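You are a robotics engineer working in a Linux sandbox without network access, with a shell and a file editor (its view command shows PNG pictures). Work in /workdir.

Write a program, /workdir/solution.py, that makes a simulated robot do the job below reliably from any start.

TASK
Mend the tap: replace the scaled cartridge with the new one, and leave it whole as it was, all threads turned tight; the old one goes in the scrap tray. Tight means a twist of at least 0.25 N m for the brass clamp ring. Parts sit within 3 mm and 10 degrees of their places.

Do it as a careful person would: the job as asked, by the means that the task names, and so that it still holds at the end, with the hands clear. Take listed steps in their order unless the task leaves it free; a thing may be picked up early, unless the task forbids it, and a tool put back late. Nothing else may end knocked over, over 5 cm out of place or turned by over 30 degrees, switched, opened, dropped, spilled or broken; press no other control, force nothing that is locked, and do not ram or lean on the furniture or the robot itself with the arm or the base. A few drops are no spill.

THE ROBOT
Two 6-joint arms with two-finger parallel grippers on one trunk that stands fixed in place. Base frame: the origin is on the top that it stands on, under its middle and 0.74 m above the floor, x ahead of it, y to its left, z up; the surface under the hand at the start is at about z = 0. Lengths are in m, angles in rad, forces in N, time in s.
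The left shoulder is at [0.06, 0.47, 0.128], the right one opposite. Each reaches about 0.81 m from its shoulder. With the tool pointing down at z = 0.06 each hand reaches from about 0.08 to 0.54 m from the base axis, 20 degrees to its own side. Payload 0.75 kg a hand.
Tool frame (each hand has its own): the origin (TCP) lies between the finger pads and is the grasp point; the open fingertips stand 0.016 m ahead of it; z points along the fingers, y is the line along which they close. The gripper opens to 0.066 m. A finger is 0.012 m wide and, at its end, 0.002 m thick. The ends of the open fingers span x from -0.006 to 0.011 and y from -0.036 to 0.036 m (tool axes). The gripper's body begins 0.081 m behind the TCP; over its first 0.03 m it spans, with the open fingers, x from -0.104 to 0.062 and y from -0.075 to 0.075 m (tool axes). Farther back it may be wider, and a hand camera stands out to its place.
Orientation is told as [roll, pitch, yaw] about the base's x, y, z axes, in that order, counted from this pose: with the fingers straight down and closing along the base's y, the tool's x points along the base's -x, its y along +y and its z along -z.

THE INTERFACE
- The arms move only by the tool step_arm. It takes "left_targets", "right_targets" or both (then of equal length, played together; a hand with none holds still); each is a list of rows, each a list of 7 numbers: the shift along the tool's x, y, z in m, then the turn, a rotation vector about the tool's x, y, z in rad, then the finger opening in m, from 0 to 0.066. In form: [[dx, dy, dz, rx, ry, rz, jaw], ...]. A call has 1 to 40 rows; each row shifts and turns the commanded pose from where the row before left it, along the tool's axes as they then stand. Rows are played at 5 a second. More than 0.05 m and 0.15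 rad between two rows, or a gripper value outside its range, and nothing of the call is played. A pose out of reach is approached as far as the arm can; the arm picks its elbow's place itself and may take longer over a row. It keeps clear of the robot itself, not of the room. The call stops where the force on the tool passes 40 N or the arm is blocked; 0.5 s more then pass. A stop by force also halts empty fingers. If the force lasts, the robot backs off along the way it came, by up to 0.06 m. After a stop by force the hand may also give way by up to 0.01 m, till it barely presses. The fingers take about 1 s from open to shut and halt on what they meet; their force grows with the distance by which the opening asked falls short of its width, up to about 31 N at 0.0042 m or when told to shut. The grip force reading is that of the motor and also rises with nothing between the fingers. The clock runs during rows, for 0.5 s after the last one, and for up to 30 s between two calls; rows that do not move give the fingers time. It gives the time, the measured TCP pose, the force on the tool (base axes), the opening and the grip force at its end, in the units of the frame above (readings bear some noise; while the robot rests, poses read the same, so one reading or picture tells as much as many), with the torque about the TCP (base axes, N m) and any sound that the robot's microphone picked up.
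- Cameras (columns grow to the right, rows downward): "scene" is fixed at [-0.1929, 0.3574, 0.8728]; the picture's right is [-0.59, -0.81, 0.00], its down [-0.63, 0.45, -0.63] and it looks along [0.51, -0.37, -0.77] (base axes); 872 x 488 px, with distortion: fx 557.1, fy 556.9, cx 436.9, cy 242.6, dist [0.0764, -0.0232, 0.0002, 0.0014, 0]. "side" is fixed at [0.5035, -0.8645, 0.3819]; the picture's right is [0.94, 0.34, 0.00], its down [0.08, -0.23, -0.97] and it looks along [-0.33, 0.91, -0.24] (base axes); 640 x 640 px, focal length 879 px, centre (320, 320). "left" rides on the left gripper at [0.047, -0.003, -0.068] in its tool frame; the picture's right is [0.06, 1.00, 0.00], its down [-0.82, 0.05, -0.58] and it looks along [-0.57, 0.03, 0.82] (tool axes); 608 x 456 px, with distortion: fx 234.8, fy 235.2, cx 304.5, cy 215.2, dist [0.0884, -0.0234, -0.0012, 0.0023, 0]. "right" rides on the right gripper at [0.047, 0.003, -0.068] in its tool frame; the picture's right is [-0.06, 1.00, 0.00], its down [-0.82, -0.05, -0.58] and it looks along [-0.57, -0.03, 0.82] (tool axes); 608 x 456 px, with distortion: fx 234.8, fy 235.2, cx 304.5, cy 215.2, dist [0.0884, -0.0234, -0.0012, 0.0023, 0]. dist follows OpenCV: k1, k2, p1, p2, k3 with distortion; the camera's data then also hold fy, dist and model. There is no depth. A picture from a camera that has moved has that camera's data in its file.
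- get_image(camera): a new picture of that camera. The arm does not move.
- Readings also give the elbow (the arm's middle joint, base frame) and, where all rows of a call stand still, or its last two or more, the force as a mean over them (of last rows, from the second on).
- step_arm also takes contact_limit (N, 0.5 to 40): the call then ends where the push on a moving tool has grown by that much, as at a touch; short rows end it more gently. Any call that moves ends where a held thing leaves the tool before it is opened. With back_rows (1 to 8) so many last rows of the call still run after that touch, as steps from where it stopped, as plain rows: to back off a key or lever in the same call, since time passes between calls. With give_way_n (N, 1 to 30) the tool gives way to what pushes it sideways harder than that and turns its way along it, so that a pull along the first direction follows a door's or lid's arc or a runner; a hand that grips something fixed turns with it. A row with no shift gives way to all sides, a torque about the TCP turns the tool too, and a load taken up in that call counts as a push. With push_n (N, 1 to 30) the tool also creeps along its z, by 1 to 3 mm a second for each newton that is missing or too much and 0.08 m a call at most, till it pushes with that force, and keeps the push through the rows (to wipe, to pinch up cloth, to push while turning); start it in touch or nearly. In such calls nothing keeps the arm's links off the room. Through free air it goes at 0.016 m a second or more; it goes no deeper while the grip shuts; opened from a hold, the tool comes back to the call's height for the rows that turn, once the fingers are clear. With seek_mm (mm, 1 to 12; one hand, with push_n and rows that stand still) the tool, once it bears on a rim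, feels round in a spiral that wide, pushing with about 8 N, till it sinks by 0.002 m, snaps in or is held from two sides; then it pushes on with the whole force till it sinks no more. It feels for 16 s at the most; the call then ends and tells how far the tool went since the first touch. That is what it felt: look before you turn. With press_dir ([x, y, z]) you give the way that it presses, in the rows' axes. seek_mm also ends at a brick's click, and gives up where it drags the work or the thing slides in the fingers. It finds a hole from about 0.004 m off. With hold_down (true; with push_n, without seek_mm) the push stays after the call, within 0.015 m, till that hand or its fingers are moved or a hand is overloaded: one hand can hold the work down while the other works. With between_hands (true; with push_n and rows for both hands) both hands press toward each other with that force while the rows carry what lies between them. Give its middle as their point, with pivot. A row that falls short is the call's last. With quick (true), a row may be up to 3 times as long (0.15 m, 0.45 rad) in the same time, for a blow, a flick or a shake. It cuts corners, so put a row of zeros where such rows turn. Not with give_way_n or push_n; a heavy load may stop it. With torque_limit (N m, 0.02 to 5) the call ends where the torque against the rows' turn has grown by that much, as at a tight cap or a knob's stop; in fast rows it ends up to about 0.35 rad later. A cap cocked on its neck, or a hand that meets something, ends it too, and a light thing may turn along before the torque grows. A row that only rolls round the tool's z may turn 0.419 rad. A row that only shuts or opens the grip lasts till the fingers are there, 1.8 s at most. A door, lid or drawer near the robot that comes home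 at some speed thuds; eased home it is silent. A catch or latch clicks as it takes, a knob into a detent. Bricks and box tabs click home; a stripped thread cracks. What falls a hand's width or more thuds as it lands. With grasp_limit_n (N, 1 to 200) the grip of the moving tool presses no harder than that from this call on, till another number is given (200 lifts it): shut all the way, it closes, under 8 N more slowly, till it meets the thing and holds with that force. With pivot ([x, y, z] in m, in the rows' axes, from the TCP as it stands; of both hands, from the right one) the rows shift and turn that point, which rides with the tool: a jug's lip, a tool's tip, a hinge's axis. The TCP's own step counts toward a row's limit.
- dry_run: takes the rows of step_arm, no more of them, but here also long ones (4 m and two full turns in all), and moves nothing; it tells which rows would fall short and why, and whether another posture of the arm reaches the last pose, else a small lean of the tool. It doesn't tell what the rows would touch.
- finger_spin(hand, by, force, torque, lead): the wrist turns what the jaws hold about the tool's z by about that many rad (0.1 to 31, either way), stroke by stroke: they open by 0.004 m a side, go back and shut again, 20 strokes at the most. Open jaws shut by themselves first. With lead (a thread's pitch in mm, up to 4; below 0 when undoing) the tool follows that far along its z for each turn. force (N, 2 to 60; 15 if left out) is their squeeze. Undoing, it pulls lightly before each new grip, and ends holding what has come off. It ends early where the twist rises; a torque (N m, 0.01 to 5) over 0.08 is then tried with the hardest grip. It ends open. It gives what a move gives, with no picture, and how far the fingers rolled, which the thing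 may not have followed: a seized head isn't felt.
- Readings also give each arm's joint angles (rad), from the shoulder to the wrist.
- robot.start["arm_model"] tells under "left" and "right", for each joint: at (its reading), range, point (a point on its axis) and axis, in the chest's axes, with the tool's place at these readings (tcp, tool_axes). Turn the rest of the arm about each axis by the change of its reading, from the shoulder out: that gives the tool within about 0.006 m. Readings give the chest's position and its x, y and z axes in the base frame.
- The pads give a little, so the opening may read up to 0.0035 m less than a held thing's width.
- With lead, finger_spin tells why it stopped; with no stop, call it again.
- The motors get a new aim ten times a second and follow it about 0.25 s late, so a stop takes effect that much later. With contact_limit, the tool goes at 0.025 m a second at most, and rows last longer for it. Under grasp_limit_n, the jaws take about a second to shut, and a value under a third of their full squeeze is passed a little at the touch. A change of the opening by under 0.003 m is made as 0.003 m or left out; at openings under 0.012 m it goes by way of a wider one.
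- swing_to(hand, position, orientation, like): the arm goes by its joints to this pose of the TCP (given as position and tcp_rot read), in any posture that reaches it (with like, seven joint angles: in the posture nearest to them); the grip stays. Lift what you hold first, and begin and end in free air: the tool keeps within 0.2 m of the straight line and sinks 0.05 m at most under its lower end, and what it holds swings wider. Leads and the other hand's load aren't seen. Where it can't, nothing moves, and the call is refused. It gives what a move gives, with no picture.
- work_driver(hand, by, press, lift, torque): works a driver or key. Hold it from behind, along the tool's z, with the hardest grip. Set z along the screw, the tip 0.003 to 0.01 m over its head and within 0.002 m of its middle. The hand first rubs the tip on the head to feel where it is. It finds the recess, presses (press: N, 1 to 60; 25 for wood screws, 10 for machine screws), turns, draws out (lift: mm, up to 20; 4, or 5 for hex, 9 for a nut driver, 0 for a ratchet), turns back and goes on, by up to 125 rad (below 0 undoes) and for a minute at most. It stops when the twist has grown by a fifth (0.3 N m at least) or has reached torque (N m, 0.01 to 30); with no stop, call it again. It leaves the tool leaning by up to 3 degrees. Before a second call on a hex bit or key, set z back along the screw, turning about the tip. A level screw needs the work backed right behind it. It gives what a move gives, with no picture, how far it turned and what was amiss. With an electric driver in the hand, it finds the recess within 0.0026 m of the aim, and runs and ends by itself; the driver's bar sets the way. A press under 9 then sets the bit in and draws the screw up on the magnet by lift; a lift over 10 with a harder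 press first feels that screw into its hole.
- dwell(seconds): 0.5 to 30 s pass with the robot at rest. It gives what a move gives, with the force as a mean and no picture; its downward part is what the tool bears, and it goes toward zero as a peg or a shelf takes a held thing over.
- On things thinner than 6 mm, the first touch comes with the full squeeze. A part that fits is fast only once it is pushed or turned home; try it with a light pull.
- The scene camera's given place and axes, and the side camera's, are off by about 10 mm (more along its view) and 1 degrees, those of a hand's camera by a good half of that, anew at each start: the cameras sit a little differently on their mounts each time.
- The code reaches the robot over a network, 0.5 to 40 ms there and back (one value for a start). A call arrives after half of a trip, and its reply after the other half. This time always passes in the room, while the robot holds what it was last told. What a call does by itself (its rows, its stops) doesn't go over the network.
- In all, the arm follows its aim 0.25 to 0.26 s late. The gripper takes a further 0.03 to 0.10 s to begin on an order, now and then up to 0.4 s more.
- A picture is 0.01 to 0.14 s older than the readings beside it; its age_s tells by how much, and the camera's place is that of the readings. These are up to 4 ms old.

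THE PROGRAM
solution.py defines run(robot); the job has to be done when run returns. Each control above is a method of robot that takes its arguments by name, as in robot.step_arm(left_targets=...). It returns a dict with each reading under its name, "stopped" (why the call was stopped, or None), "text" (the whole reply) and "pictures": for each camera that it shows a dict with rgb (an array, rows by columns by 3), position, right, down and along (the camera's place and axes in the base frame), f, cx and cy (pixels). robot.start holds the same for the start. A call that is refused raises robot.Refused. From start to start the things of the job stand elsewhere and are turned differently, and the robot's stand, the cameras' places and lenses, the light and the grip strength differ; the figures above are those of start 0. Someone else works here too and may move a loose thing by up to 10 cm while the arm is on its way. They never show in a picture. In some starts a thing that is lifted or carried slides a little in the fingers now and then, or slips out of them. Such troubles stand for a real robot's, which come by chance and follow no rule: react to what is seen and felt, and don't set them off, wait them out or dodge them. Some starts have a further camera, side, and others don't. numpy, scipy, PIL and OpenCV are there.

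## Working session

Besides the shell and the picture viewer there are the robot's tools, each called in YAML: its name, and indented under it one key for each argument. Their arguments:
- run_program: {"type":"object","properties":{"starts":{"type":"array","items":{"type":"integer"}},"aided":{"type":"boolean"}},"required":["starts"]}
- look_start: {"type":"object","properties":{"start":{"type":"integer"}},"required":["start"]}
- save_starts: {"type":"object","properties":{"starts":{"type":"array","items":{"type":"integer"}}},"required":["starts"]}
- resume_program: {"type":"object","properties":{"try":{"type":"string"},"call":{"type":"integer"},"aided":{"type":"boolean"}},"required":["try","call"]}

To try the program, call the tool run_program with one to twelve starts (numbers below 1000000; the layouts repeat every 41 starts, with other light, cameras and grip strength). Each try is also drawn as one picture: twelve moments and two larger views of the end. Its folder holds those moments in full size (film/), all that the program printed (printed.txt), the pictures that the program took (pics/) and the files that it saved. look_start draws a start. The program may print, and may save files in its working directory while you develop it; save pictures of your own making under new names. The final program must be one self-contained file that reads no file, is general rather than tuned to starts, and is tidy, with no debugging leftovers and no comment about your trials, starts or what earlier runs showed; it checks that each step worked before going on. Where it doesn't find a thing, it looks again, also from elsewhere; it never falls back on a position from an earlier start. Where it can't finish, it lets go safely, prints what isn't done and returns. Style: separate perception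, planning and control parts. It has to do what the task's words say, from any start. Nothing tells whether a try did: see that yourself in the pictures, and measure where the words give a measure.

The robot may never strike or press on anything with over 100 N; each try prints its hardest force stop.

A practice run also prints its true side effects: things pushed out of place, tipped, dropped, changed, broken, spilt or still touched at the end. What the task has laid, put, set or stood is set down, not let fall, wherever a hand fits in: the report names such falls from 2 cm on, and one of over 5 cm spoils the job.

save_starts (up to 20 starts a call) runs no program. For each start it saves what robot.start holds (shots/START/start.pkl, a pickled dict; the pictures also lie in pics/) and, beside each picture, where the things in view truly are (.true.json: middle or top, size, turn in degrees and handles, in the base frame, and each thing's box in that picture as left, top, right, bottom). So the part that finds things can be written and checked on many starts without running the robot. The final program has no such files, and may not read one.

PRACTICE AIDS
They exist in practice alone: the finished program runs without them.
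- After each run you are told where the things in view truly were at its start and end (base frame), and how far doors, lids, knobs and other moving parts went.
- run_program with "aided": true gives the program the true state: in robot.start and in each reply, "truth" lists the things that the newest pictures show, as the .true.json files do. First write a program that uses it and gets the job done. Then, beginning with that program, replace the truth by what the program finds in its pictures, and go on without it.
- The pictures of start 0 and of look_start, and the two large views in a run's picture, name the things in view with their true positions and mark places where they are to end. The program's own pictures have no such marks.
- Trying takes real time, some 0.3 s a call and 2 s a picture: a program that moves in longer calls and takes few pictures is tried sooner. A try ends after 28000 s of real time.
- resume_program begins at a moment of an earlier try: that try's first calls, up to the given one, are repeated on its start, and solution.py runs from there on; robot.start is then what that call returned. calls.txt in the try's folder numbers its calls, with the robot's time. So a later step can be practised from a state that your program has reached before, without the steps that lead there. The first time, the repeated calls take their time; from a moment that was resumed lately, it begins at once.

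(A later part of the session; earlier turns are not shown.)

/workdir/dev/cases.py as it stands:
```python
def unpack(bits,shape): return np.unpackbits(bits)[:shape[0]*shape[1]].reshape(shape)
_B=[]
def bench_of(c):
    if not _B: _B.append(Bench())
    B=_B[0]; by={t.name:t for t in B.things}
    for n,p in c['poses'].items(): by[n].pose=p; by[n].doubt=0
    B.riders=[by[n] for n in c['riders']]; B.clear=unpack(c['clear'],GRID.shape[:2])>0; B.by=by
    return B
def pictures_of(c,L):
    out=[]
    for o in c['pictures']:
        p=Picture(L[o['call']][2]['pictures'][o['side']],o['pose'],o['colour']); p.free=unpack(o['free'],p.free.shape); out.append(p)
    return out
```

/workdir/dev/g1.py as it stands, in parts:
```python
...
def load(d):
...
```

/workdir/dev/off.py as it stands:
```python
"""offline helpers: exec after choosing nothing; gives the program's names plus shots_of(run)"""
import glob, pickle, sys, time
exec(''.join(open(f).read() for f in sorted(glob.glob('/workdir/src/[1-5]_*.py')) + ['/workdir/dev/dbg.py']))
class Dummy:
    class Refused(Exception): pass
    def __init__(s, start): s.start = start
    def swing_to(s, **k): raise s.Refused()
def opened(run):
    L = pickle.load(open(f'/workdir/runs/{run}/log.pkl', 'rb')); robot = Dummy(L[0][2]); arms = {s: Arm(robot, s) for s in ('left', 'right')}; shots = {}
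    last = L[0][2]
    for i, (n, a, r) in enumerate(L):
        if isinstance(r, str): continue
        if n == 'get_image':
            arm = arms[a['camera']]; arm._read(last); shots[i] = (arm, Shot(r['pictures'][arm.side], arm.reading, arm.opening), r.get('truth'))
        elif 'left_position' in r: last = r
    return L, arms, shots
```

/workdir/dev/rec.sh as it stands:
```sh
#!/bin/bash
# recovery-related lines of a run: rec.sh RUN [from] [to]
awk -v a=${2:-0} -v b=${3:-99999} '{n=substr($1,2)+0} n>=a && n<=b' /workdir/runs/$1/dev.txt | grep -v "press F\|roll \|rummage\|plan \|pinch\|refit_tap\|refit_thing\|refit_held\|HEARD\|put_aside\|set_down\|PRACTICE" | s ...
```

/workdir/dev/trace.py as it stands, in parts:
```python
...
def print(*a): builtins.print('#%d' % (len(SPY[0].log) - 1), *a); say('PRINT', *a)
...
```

```bash
cd /workdir; dev/rec.sh 026_start5 85 205 | cut -c1-170; echo; dev/rec.sh 026_start7 180 320| cut -c1-170; echo;  dev/rec.sh 026_start9 90 320| cut -c1-170 | head -20
```

```text
#93 FALL lever from [0.094 0.179 0.185] in tap [[-167.3 -115.6 35.5] mm, lean [9.4 0.2], yaw 88.6]
#93 PRINT Trouble: the lever slipped out of the fingers.
#96 take_off lever t=202
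#96 _search lever 0.14 t=202
#104 locate lever 0.31 moved [108.8 37.4 7.7] yaw 171.6 tilt 92.7 lean 92.4 yaw -177.4 | true@104 [0.178, 0.247, 0.012] d=[24 9 11] yaw -29.0 tilt 180
#104 _study lever t=216
#116 locate lever 0.21 moved [-13.4 -23. -0.7] yaw 179.2 tilt 88.4 lean 88.4 yaw -87.4 | true@116 [0.178, 0.247, 0.012] d=[-28 -57 11] yaw -29.0 tilt 180
#116 _search lever 0.14 t=245
#124 locate lever 0.34 moved [108.6 37.1 6.6] yaw 170.0 tilt 82.6 lean 82.8 yaw 179.2 | true@124 [0.178, 0.247, 0.012] d=[26 9 10] yaw -29.0 tilt 180
#124 _study lever t=272
#135 locate lever 0.19 moved [ -5.2 -17.5 -1.1] yaw 131.3 tilt 169.7 lean 93.1 yaw -173.2 | true@135 [0.178, 0.247, 0.012] d=[13 -9 9] yaw -29.0 tilt 180
#135 _search lever 0.3 t=296
#144 refit_on_axis lever 0.33 moved [ 115. -169.2 173.1] yaw -79.0 tilt 10.8 lean 6.4 yaw -78.4 | true@144 [0.178, 0.247, 0.012] d=[ -7 -245 181] yaw -29.0 tilt 180
#144 locate lever 0.33 moved [ 115. -169.2 173.1] yaw -79.0 tilt 10.8 lean 6.4 yaw -78.4 | true@144 [0.178, 0.247, 0.012] d=[ -7 -245 181] yaw -29.0 tilt 180
#144 _study lever t=326
#153 refit_on_axis lever 0.00 moved [-209. -10. -176.7] yaw 78.4 tilt 6.4 lean 0.0 yaw 0.0 | true@153 [0.178, 0.247, 0.012] d=[-178 -286 0] yaw -29.0 tilt 180
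#153 locate lever 0.00 moved [-209. -10. -176.7] yaw 78.4 tilt 6.4 lean 0.0 yaw 0.0 | true@153 [0.178, 0.247, 0.012] d=[-178 -286 0] yaw -29.0 tilt 180
#153 _search lever 2 t=348
#188 refit_on_axis lever 0.00 moved [ -93.9 -179.1 -3.6] yaw 0.0 tilt 10.5 lean 0.0 yaw 0.0 | true@188 [0.178, 0.247, 0.012] d=[-178 -286 0] yaw -29.0 tilt 180
#188 locate lever 0.27 moved [115.2 109.2 3. ] yaw -52.7 tilt 86.2 lean 93.9 yaw -45.6 | true@188 [0.178, 0.247, 0.012] d=[ 2 14 5] yaw -29.0 tilt 180
#188 _study lever t=426
#201 locate lever 0.20 moved [-13.3 -5.5 -6. ] yaw -6.0 tilt 16.6 lean 94.6 yaw -33.7 | true@201 [0.178, 0.247, 0.012] d=[-2 2 2] yaw -29.0 tilt 180
#201 PRINT Trouble: the lever is not to be found.
#201 take_off lever t=462
#201 _search lever 0.14 t=462

#190 FALL clamp ring from [0.202 0.015 0.165] in tap [[ 1.5 0.2 51.8] mm, lean [0.2 0.1], yaw -0.0]
#190 PRINT Trouble: the clamp ring slipped out of the fingers.
#193 take_off clamp ring t=328
#193 _search clamp ring 0.14 t=328
#202 refit_on_axis clamp ring 0.64 moved [ -0. 1.5 104.7] yaw -146.0 tilt 0.9 lean 0.9 yaw -146.0 | true@202 [0.209, 0.013, 0.117] d=[-7 4 0] yaw 60.0 tilt 0
#202 locate clamp ring 0.64 moved [ -0. 1.5 104.7] yaw -146.0 tilt 0.9 lean 0.9 yaw -146.0 | true@202 [0.209, 0.013, 0.117] d=[-7 4 0] yaw 60.0 tilt 0
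#202 _study clamp ring t=348
#211 refit_on_axis clamp ring 0.50 moved [-0.4 0.6 -0.1] yaw -16.5 tilt 2.1 lean 2.1 yaw -162.5 | true@211 [0.209, 0.013, 0.117] d=[-7 4 0] yaw 60.0 tilt 0
#211 locate clamp ring 0.50 moved [-0.4 0.6 -0.1] yaw -16.5 tilt 2.1 lean 2.1 yaw -162.5 | true@211 [0.209, 0.013, 0.117] d=[-7 4 0] yaw 60.0 tilt 0
#211 study clamp ring 0.49 moved [-0.3 0.6 -0. ] yaw -22.1 tilt 0.9 lean 0.0 yaw -168.1 | true@211 [0.209, 0.013, 0.117] d=[-7 4 0] yaw 60.0 tilt 0
#211 _unscrew t=373
#239 FALL clamp ring from [0.22 0.053 0.182] in tap [[-30.8 -26.6 68.6] mm, lean [-0.3 0.5], yaw -38.7]
#239 PRINT Trouble: the clamp ring slipped out of the fingers.
#242 take_off clamp ring t=423
#242 _search clamp ring 0.14 t=423
#250 refit_on_axis clamp ring 0.22 moved [-14.5 -29. 123.7] yaw -152.6 tilt 12.0 lean 12.0 yaw -152.6 | true@250 [0.212, 0.02, 0.136] d=[-7 4 0] yaw -25.0 tilt 42
#250 locate clamp ring 0.22 moved [-14.5 -29. 123.7] yaw -152.6 tilt 12.0 lean 12.0 yaw -152.6 | true@250 [0.212, 0.02, 0.136] d=[-7 4 0] yaw -25.0 tilt 42
#250 _search clamp ring 0.14 t=443
#256 refit_on_axis clamp ring 0.21 moved [-14.1 -28.5 108.9] yaw -149.0 tilt 7.7 lean 7.7 yaw -149.0 | true@256 [0.212, 0.02, 0.136] d=[ -7 5 -15] yaw -25.0 tilt 42
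#256 locate clamp ring 0.21 moved [-14.1 -28.5 108.9] yaw -149.0 tilt 7.7 lean 7.7 yaw -149.0 | true@256 [0.212, 0.02, 0.136] d=[ -7 5 -15] yaw -25.0 tilt 42
#256 _search clamp ring 0.3 t=460
#265 refit_on_axis clamp ring 0.28 moved [-13.1 -28. 101.5] yaw -153.6 tilt 3.0 lean 3.0 yaw -153.6 | true@265 [0.212, 0.02, 0.136] d=[ -6 5 -22] yaw -25.0 tilt 42
#265 locate clamp ring 0.28 moved [-13.1 -28. 101.5] yaw -153.6 tilt 3.0 lean 3.0 yaw -153.6 | true@265 [0.212, 0.02, 0.136] d=[ -6 5 -22] yaw -25.0 tilt 42
#265 _study clamp ring t=484
#273 refit_on_axis clamp ring 0.21 moved [-3.1 -4. 13.9] yaw 1.4 tilt 0.8 lean 3.2 yaw -152.2 | true@273 [0.212, 0.02, 0.136] d=[-9 1 -9] yaw -25.0 tilt 42
#273 locate clamp ring 0.21 moved [-3.1 -4. 13.9] yaw 1.4 tilt 0.8 lean 3.2 yaw -152.2 | true@273 [0.212, 0.02, 0.136] d=[-9 1 -9] yaw -25.0 tilt 42
#273 _search clamp ring 2 t=504
#305 refit_on_axis clamp ring 0.33 moved [-15.1 -33.1 100.8] yaw -154.5 tilt 2.9 lean 2.9 yaw -154.5 | true@304 [0.212, 0.02, 0.136] d=[ -8 0 -23] yaw -25.0 tilt 42
#305 locate clamp ring 0.33 moved [-15.1 -33.1 100.8] yaw -154.5 tilt 2.9 lean 2.9 yaw -154.5 | true@304 [0.212, 0.02, 0.136] d=[ -8 0 -23] yaw -25.0 tilt 42
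#305 _study clamp ring t=576
#316 refit_on_axis clamp ring 0.21 moved [-0.6 1.2 14.7] yaw 3.1 tilt 1.3 lean 2.5 yaw -151.4 | true@316 [0.212, 0.02, 0.136] d=[-8 2 -8] yaw -25.0 tilt 42
#316 locate clamp ring 0.21 moved [-0.6 1.2 14.7] yaw 3.1 tilt 1.3 lean 2.5 yaw -151.4 | true@316 [0.212, 0.02, 0.136] d=[-8 2 -8] yaw -25.0 tilt 42
#316 PRINT Trouble: the clamp ring is not to be found.
#316 take_off clamp ring t=605
#316 _search clamp ring 0.14 t=605

#96 FALL lever from [0.233 0.121 0.174] in tap [[-37.2 -7.1 24.7] mm, lean [ 1.7 -2.3], yaw 8.8]
#96 PRINT Trouble: the lever slipped out of the fingers.
#99 take_off lever t=198
#99 _search lever 0.14 t=198
#107 refit_on_axis lever 0.00 moved [-232.6 -121. -3.6] yaw 0.0 tilt 10.5 lean 0.0 yaw 0.0 | true@107 [0.114, -0.021, 0.012] d=[-114 -19 0] yaw -74.0 tilt 180
#107 locate lever 0.32 moved [ -18.1 -111.7 10.4] yaw -146.6 tilt 165.8 lean 174.0 yaw 130.7 | true@107 [0.114, -0.021, 0.012] d=[62 22 17] yaw -74.0 tilt 180
#107 _study lever t=210
#119 locate lever 0.25 moved [ 1.3 -2.9 -7.1] yaw -3.0 tilt 9.8 lean 172.7 yaw -43.7 | true@119 [0.114, -0.021, 0.012] d=[64 16 4] yaw -74.0 tilt 180
#119 _search lever 0.14 t=241
#128 refit_on_axis lever 0.00 moved [-232.6 -121. -3.6] yaw 0.0 tilt 10.5 lean 0.0 yaw 0.0 | true@128 [0.114, -0.021, 0.012] d=[-114 -19 0] yaw -74.0 tilt 180
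#128 locate lever 0.30 moved [ -15.8 -110. 9.8] yaw -129.2 tilt 169.7 lean 177.8 yaw 53.6 | true@128 [0.114, -0.021, 0.012] d=[65 22 14] yaw -74.0 tilt 180
#128 _study lever t=265
#139 locate lever 0.24 moved [ 0.9 -2.7 -2.7] yaw -1.5 tilt 9.1 lean 172.8 yaw -20.3 | true@139 [0.114, -0.021, 0.012] d=[66 18 7] yaw -74.0 tilt 180
#139 _search lever 0.3 t=291
#147 refit_on_axis lever 0.00 moved [-232.6 -121. -3.6] yaw 0.0 tilt 10.5 lean 0.0 yaw 0.0 | true@147 [0.114, -0.021, 0.012] d=[-114 -19 0] yaw -74.0 tilt 180
#147 locate lever 0.55 moved [-152.5 -155.1 -2. ] yaw 72.8 tilt 168.4 lean 178.9 yaw 62.5 | true@147 [0.114, -0.021, 0.012] d=[ 4 -2 0] yaw -74.0 tilt 180
#147 _study lever t=320
#147 Traceback (most recent call last):
```

```bash
cd /workdir; awk '{n=substr($1,2)+0} n>=259 && n<=290' runs/026_start4/dev.txt | sed 's/  */ /g' | cut -c1-200; cat dev/raw.py; python dev/raw.py 026_start4 left 268 286 "spare basin tap" "brass clamp ring" | cut -c1-250
```

```text
#259 rummage clamp ring 0.00 moved [-257.7 -35.9 -104.2] yaw 58.5 tilt 2.3 lean 0.0 yaw 0.0 | true@259 [0.258, 0.035, 0.117] d=[-258 -35 -105] yaw 157.0 tilt 0 0.0s
#259 refit_on_axis clamp ring 0.62 moved [0.1 0.3 0.3] yaw -5.9 tilt 1.8 lean 2.3 yaw -64.5 | true@259 [0.258, 0.035, 0.117] d=[ 0 1 -1] yaw 157.0 tilt 0 1.1s
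#259 locate clamp ring 0.62 moved [0.1 0.3 0.3] yaw -5.9 tilt 1.8 lean 2.3 yaw -64.5 | true@259 [0.258, 0.035, 0.117] d=[ 0 1 -1] yaw 157.0 tilt 0 1.1s
#259 study clamp ring 0.62 moved [0.1 0.3 0.4] yaw -6.9 tilt 2.3 lean 0.0 yaw -65.4 | true@259 [0.258, 0.035, 0.117] d=[0 1 0] yaw 157.0 tilt 0 0.2s
#259 _unscrew t=474
#263 refit_tap tap 0.59 moved [0.1 0.7 0.3] yaw 0.3 tilt 0.1 lean 0.4 yaw -59.2 | true@263 [0.241, 0.024, 0.055] d=[0 2 1] yaw -59.0 tilt 0 0.1s
#269 refit_tap tap 0.53 moved [-0.7 0.5 0.3] yaw 0.4 tilt 0.5 lean 0.8 yaw -58.9 | true@269 [0.241, 0.024, 0.055] d=[0 2 1] yaw -59.0 tilt 0 0.1s
#272 pinch clamp ring 0.0494 force 33.0
#273 STOP step_arm stopped in row 6 (left hand): the held thing left the tool; the commanded pose is now the []
#274 roll 324.0 at -47.3 M 0.02 z 127.5 w 0.0
#277 roll -114.7 at -159.5 M 0.6 z 127.3 w 0.065
#284 PRINT Trouble: the fingers missed the clamp ring.
#287 take_off clamp ring t=514
#287 _search clamp ring 0.14 t=514
"""raw.py RUN side a b [text]"""
import pickle,sys
L=pickle.load(open(f'/workdir/runs/{sys.argv[1]}/log.pkl','rb')); s=sys.argv[2]
for i in range(int(sys.argv[3]),int(sys.argv[4])+1):
    n,a,r=L[i]
    if isinstance(r,str): print(i,n,r[:200]); continue
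    if s+'_position' in r:
        print(i,n,len(a.get(s+'_targets',[])),r[s+'_position'],'F',r[s+'_ft_force'],'M',r[s+'_moment'],'w',r[s+'_width'],[(t['name'][-9:],t['centre'],t.get('tilt')) for t in r.get('truth') or [] if any(k in t['name'] for k in sys.argv[5:])])
        if r.get('stopped'): print('    ',r['stopped'][:700])
268 step_arm 2 [0.2579, 0.0378, 0.1255] F [7.1, -15.6, -0.1] M [0.14, 0.11, 0.02] w 0.0657 [('basin tap', [0.241, 0.024, 0.055], 0), ('lamp ring', [0.258, 0.035, 0.117], 0)]
270 step_arm 2 [0.2582, 0.0366, 0.1281] F [-6.2, 14.6, -2.7] M [-0.24, -0.2, -0.01] w 0.0657 [('basin tap', [0.241, 0.024, 0.055], 0), ('lamp ring', [0.258, 0.035, 0.117], 0)]
271 step_arm 2 [0.2586, 0.0362, 0.1285] F [3.4, -5.7, 2.5] M [0.3, 0.24, 0.02] w 0.0657 [('basin tap', [0.241, 0.024, 0.055], 0), ('lamp ring', [0.258, 0.035, 0.117], 0)]
272 step_arm 2 [0.2584, 0.0361, 0.1285] F [1.9, -4.6, 0.3] M [0.35, -0.24, 0.03] w 0.0494 [('basin tap', [0.241, 0.024, 0.055], 0), ('lamp ring', [0.258, 0.035, 0.117], 0)]
273 step_arm 15 [0.2709, 0.0473, 0.129] F [1.4, -4.8, 2.5] M [0.14, -0.01, 0.01] w 0.0 [('basin tap', [0.239, 0.006, 0.055], 0), ('lamp ring', [0.256, 0.017, 0.117], 0)]
     stopped in row 6 (left hand): the held thing left the tool; the commanded pose is now the measured one
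274 swing_to 0 [0.2713, 0.0475, 0.128] F [0.5, 1.3, 5.0] M [-0.09, -0.09, 0.02] w 0.0 [('basin tap', [0.239, 0.006, 0.055], 0), ('lamp ring', [0.256, 0.017, 0.117], 0)]
275 step_arm 2 [0.271, 0.048, 0.1271] F [4.6, -10.4, 3.0] M [0.26, 0.01, -0.03] w 0.0 [('basin tap', [0.239, 0.006, 0.055], 0), ('lamp ring', [0.256, 0.017, 0.117], 0)]
276 step_arm 2 [0.2708, 0.0485, 0.1265] F [-1.5, -0.5, -2.3] M [-0.28, -0.19, 0.0] w 0.0657 [('basin tap', [0.239, 0.006, 0.055], 0), ('lamp ring', [0.256, 0.017, 0.117], 0)]
277 step_arm 6 [0.2878, 0.0533, 0.1277] F [14.5, -7.7, 0.3] M [-0.07, -0.09, 0.6] w 0.065 [('basin tap', [0.213, 0.02, 0.055], 0), ('lamp ring', [0.229, 0.032, 0.117], 0)]
278 step_arm 4 [0.2684, 0.0383, 0.1278] F [12.7, -15.1, -3.8] M [0.5, 0.02, 0.49] w 0.0657 [('basin tap', [0.209, 0.025, 0.055], 0), ('lamp ring', [0.225, 0.037, 0.117], 0)]
279 step_arm 2 [0.2513, 0.0334, 0.1278] F [4.5, -12.2, -0.9] M [-0.34, -0.25, 0.23] w 0.0661 [('basin tap', [0.209, 0.025, 0.055], 0), ('lamp ring', [0.225, 0.037, 0.117], 0)]
280 step_arm 2 [0.251, 0.0335, 0.1279] F [-2.0, -4.4, -4.2] M [-0.28, -0.07, 0.16] w 0.0661 [('basin tap', [0.209, 0.025, 0.055], 0), ('lamp ring', [0.225, 0.037, 0.117], 0)]
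281 step_arm 2 [0.2512, 0.0334, 0.128] F [-6.7, -1.2, -5.9] M [0.14, -0.19, 0.14] w 0.0661 [('basin tap', [0.209, 0.025, 0.055], 0), ('lamp ring', [0.225, 0.037, 0.117], 0)]
282 step_arm 2 [0.2521, 0.0336, 0.1282] F [-7.8, 1.1, -7.9] M [0.23, 0.08, 0.21] w 0.0661 [('basin tap', [0.209, 0.025, 0.055], 0), ('lamp ring', [0.225, 0.037, 0.117], 0)]
283 step_arm 2 [0.2524, 0.0336, 0.1282] F [-3.0, -5.9, -3.0] M [-0.02, -0.18, 0.2] w 0.0661 [('basin tap', [0.21, 0.025, 0.055], 0), ('lamp ring', [0.225, 0.037, 0.117], 0)]
284 step_arm 2 [0.2584, 0.036, 0.129] F [3.6, -8.1, 1.6] M [-0.39, -0.06, 0.1] w 0.0 [('basin tap', [0.213, 0.035, 0.055], 0), ('lamp ring', [0.228, 0.049, 0.117], 0)]
285 step_arm 2 [0.2638, 0.0406, 0.1287] F [1.4, -3.7, 0.2] M [-0.31, -0.1, 0.07] w 0.0 [('basin tap', [0.213, 0.035, 0.055], 0), ('lamp ring', [0.228, 0.049, 0.117], 0)]
286 step_arm 2 [0.2657, 0.0418, 0.1288] F [0.3, -3.9, -0.8] M [-0.11, -0.14, -0.01] w 0.0661 [('basin tap', [0.213, 0.035, 0.055], 0), ('lamp ring', [0.228, 0.049, 0.117], 0)]
```

```bash
cd /workdir; cat dev/sheet.py; python dev/sheet.py 1080 runs/026_start5/116_locate* runs/026_start9/119_locate* runs/026_start7/273_locate* runs/026_start1/290_study*
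```

```text
import sys, glob, cv2, numpy as np
fs=[f for p in sys.argv[2:] for f in sorted(glob.glob(p))]; W=int(sys.argv[1]); rows=[[]]; w=0
for f in fs:
    im=cv2.imread(f); cv2.putText(im,f.split('/')[-2][4:]+' '+f.split('/')[-1][:-4],(3,14),0,0.45,(0,255,255),1,cv2.LINE_AA)
    if w+im.shape[1]>W and rows[-1]: rows.append([]); w=0
    rows[-1].append(im); w+=im.shape[1]
H=[np.hstack(r) for r in rows]; W=max(h.shape[1] for h in H)
cv2.imwrite('/workdir/pics/sheet.jpg',np.vstack([np.pad(h,((0,0),(0,W-h.shape[1]),(0,0))) for h in H]),[1,90])
```

View /workdir/pics/sheet.jpg

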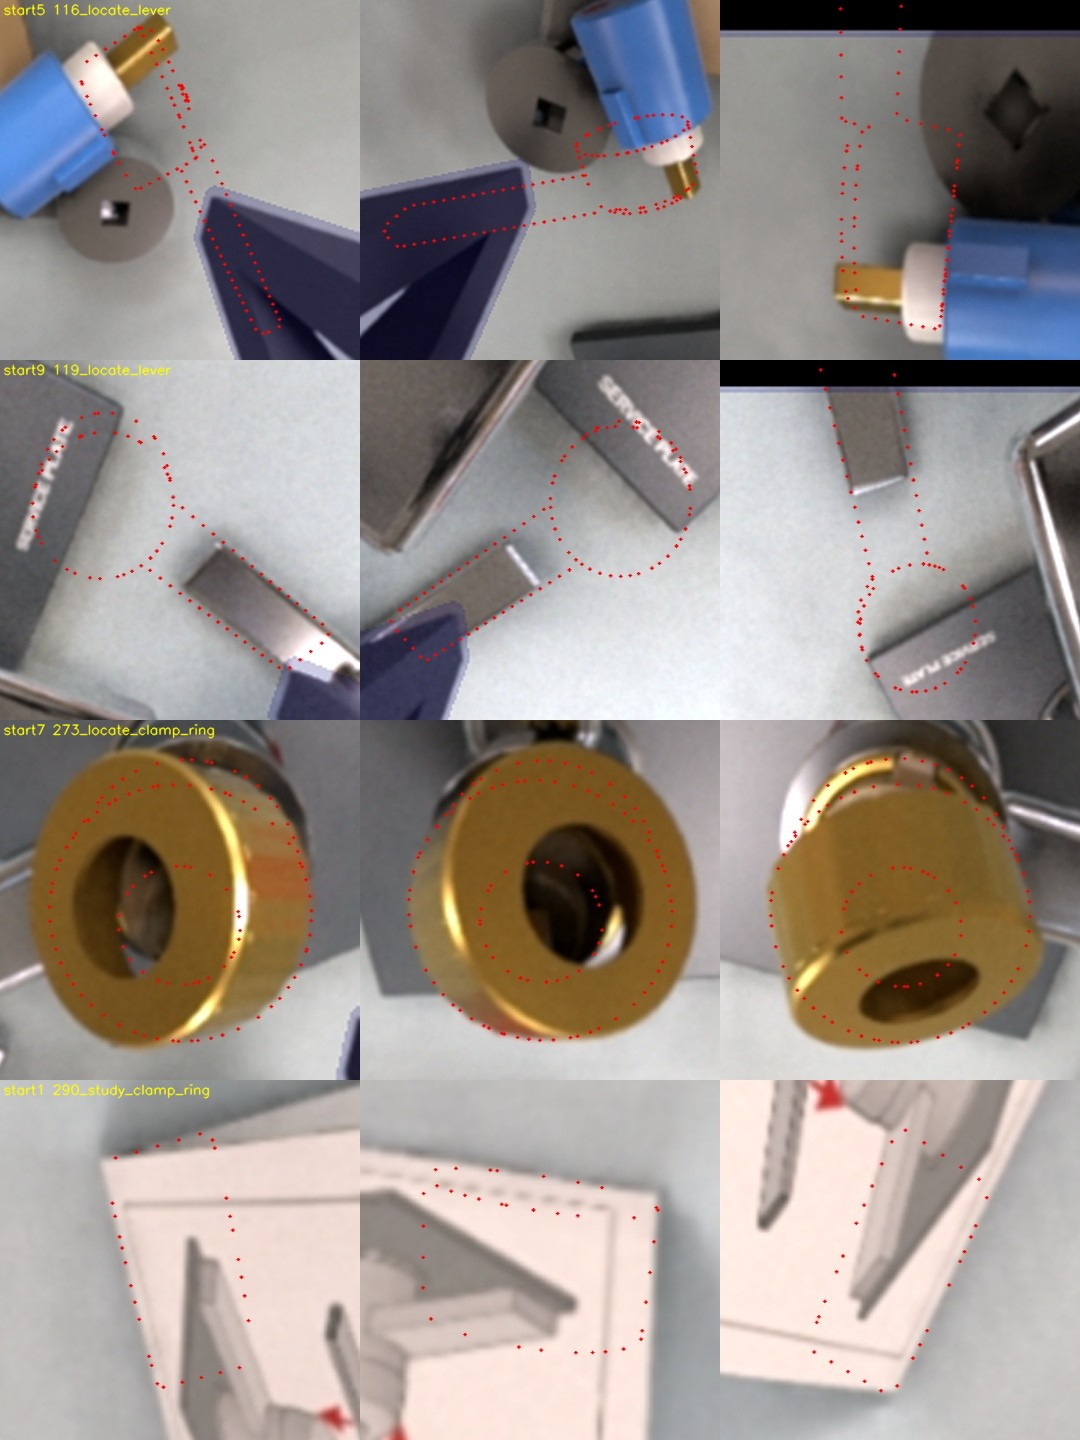

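```bash
cd /workdir; cat > dev/k3.py <<'EOF'
"""collects the locate cases into one compact benchmark file each"""
exec(open('/workdir/dev/off.py').read()); exec(open('/workdir/dev/cases.py').read())
import os
NAMES = {'tap': 'spare basin tap', 'scrap tray': 'scrap tray', 'board': 'cartridge board', 'lever': 'chrome lever', 'dome': 'chrome dome', 'clamp ring': 'brass clamp ring', 'scaled cartridge': 'scaled cartridge', 'new cartridge': 'new cartridge'}
os.makedirs('/workdir/bench',exist_ok=True)
for run in sys.argv[1:]:
    L=pickle.load(open(f'/workdir/runs/{run}/log.pkl','rb')); seen={}
    for c in pickle.load(open(f'/workdir/runs/{run}/cases.pkl','rb')):
        if c['kind']!='locate' or len(c['pictures'])<2: continue
        t=c['truth'].get(NAMES[c['thing']]); fresh=t and c['call']-t['at']<12
        key=(c['thing'],tuple(np.round(t['centre'],2)) if fresh else c['call']//40); seen[key]=seen.get(key,0)+1
        if seen[key]>6: continue
        c['true']=t if fresh else None; c['run']=run
        c['data']={o['call']:(0,0,{'pictures':{o['side']:L[o['call']][2]['pictures'][o['side']]}}) for o in c['pictures']}
        del c['truth']
        pickle.dump(c,open(f'/workdir/bench/{run}_{c["call"]:04d}.pkl','wb'))
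    print(run,len(seen),sum(min(v,6) for v in seen.values()))
EOF
python dev/k3.py 024_start0 024_start16 025_start0 025_start16 025_start12 025_start26 026_start1 026_start2 026_start4 026_start5 026_start7 026_start9; du -sh bench; python - <<'EOF'
import pickle
L=pickle.load(open('/workdir/runs/026_start1/log.pkl','rb'))
for i in (148,149,150,151,161,162): 
    r=L[i][2]; print(i,L[i][0],type(r.get('truth')),str(r.get('truth'))[:300])
EOF
```

```text
024_start0 3 6
024_start16 2 4
025_start0 2 3
025_start16 2 7
025_start12 1 1
025_start26 1 1
026_start1 14 34
026_start2 2 8
026_start4 4 12
026_start5 1 6
026_start7 2 8
026_start9 1 5
254M	bench
148 step_arm <class 'list'> [{'name': 'spare basin tap', 'centre': [0.255, 0.03, 0.055], 'size': [0.16, 0.19, 0.11], 'yaw': -47.0, 'tilt': 0, 'foot_top_z': [0.0, 0.11]}, {'name': 'new cartridge', 'centre': [0.302, 0.287, 0.042], 'size': [0.038, 0.035, 0.068], 'yaw': 96.0, 'tilt': 0, 'foot_top_z': [0.008, 0.076]}, {'name': 'bra
149 step_arm <class 'list'> [{'name': 'spare basin tap', 'centre': [0.255, 0.03, 0.055], 'size': [0.16, 0.19, 0.11], 'yaw': -47.0, 'tilt': 0, 'foot_top_z': [0.0, 0.11]}, {'name': 'new cartridge', 'centre': [0.302, 0.287, 0.042], 'size': [0.038, 0.035, 0.068], 'yaw': 96.0, 'tilt': 0, 'foot_top_z': [0.008, 0.076]}, {'name': 'bra
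150 swing_to <class 'list'> []
151 step_arm <class 'list'> []
161 get_image <class 'list'> []
162 step_arm <class 'list'> []
```

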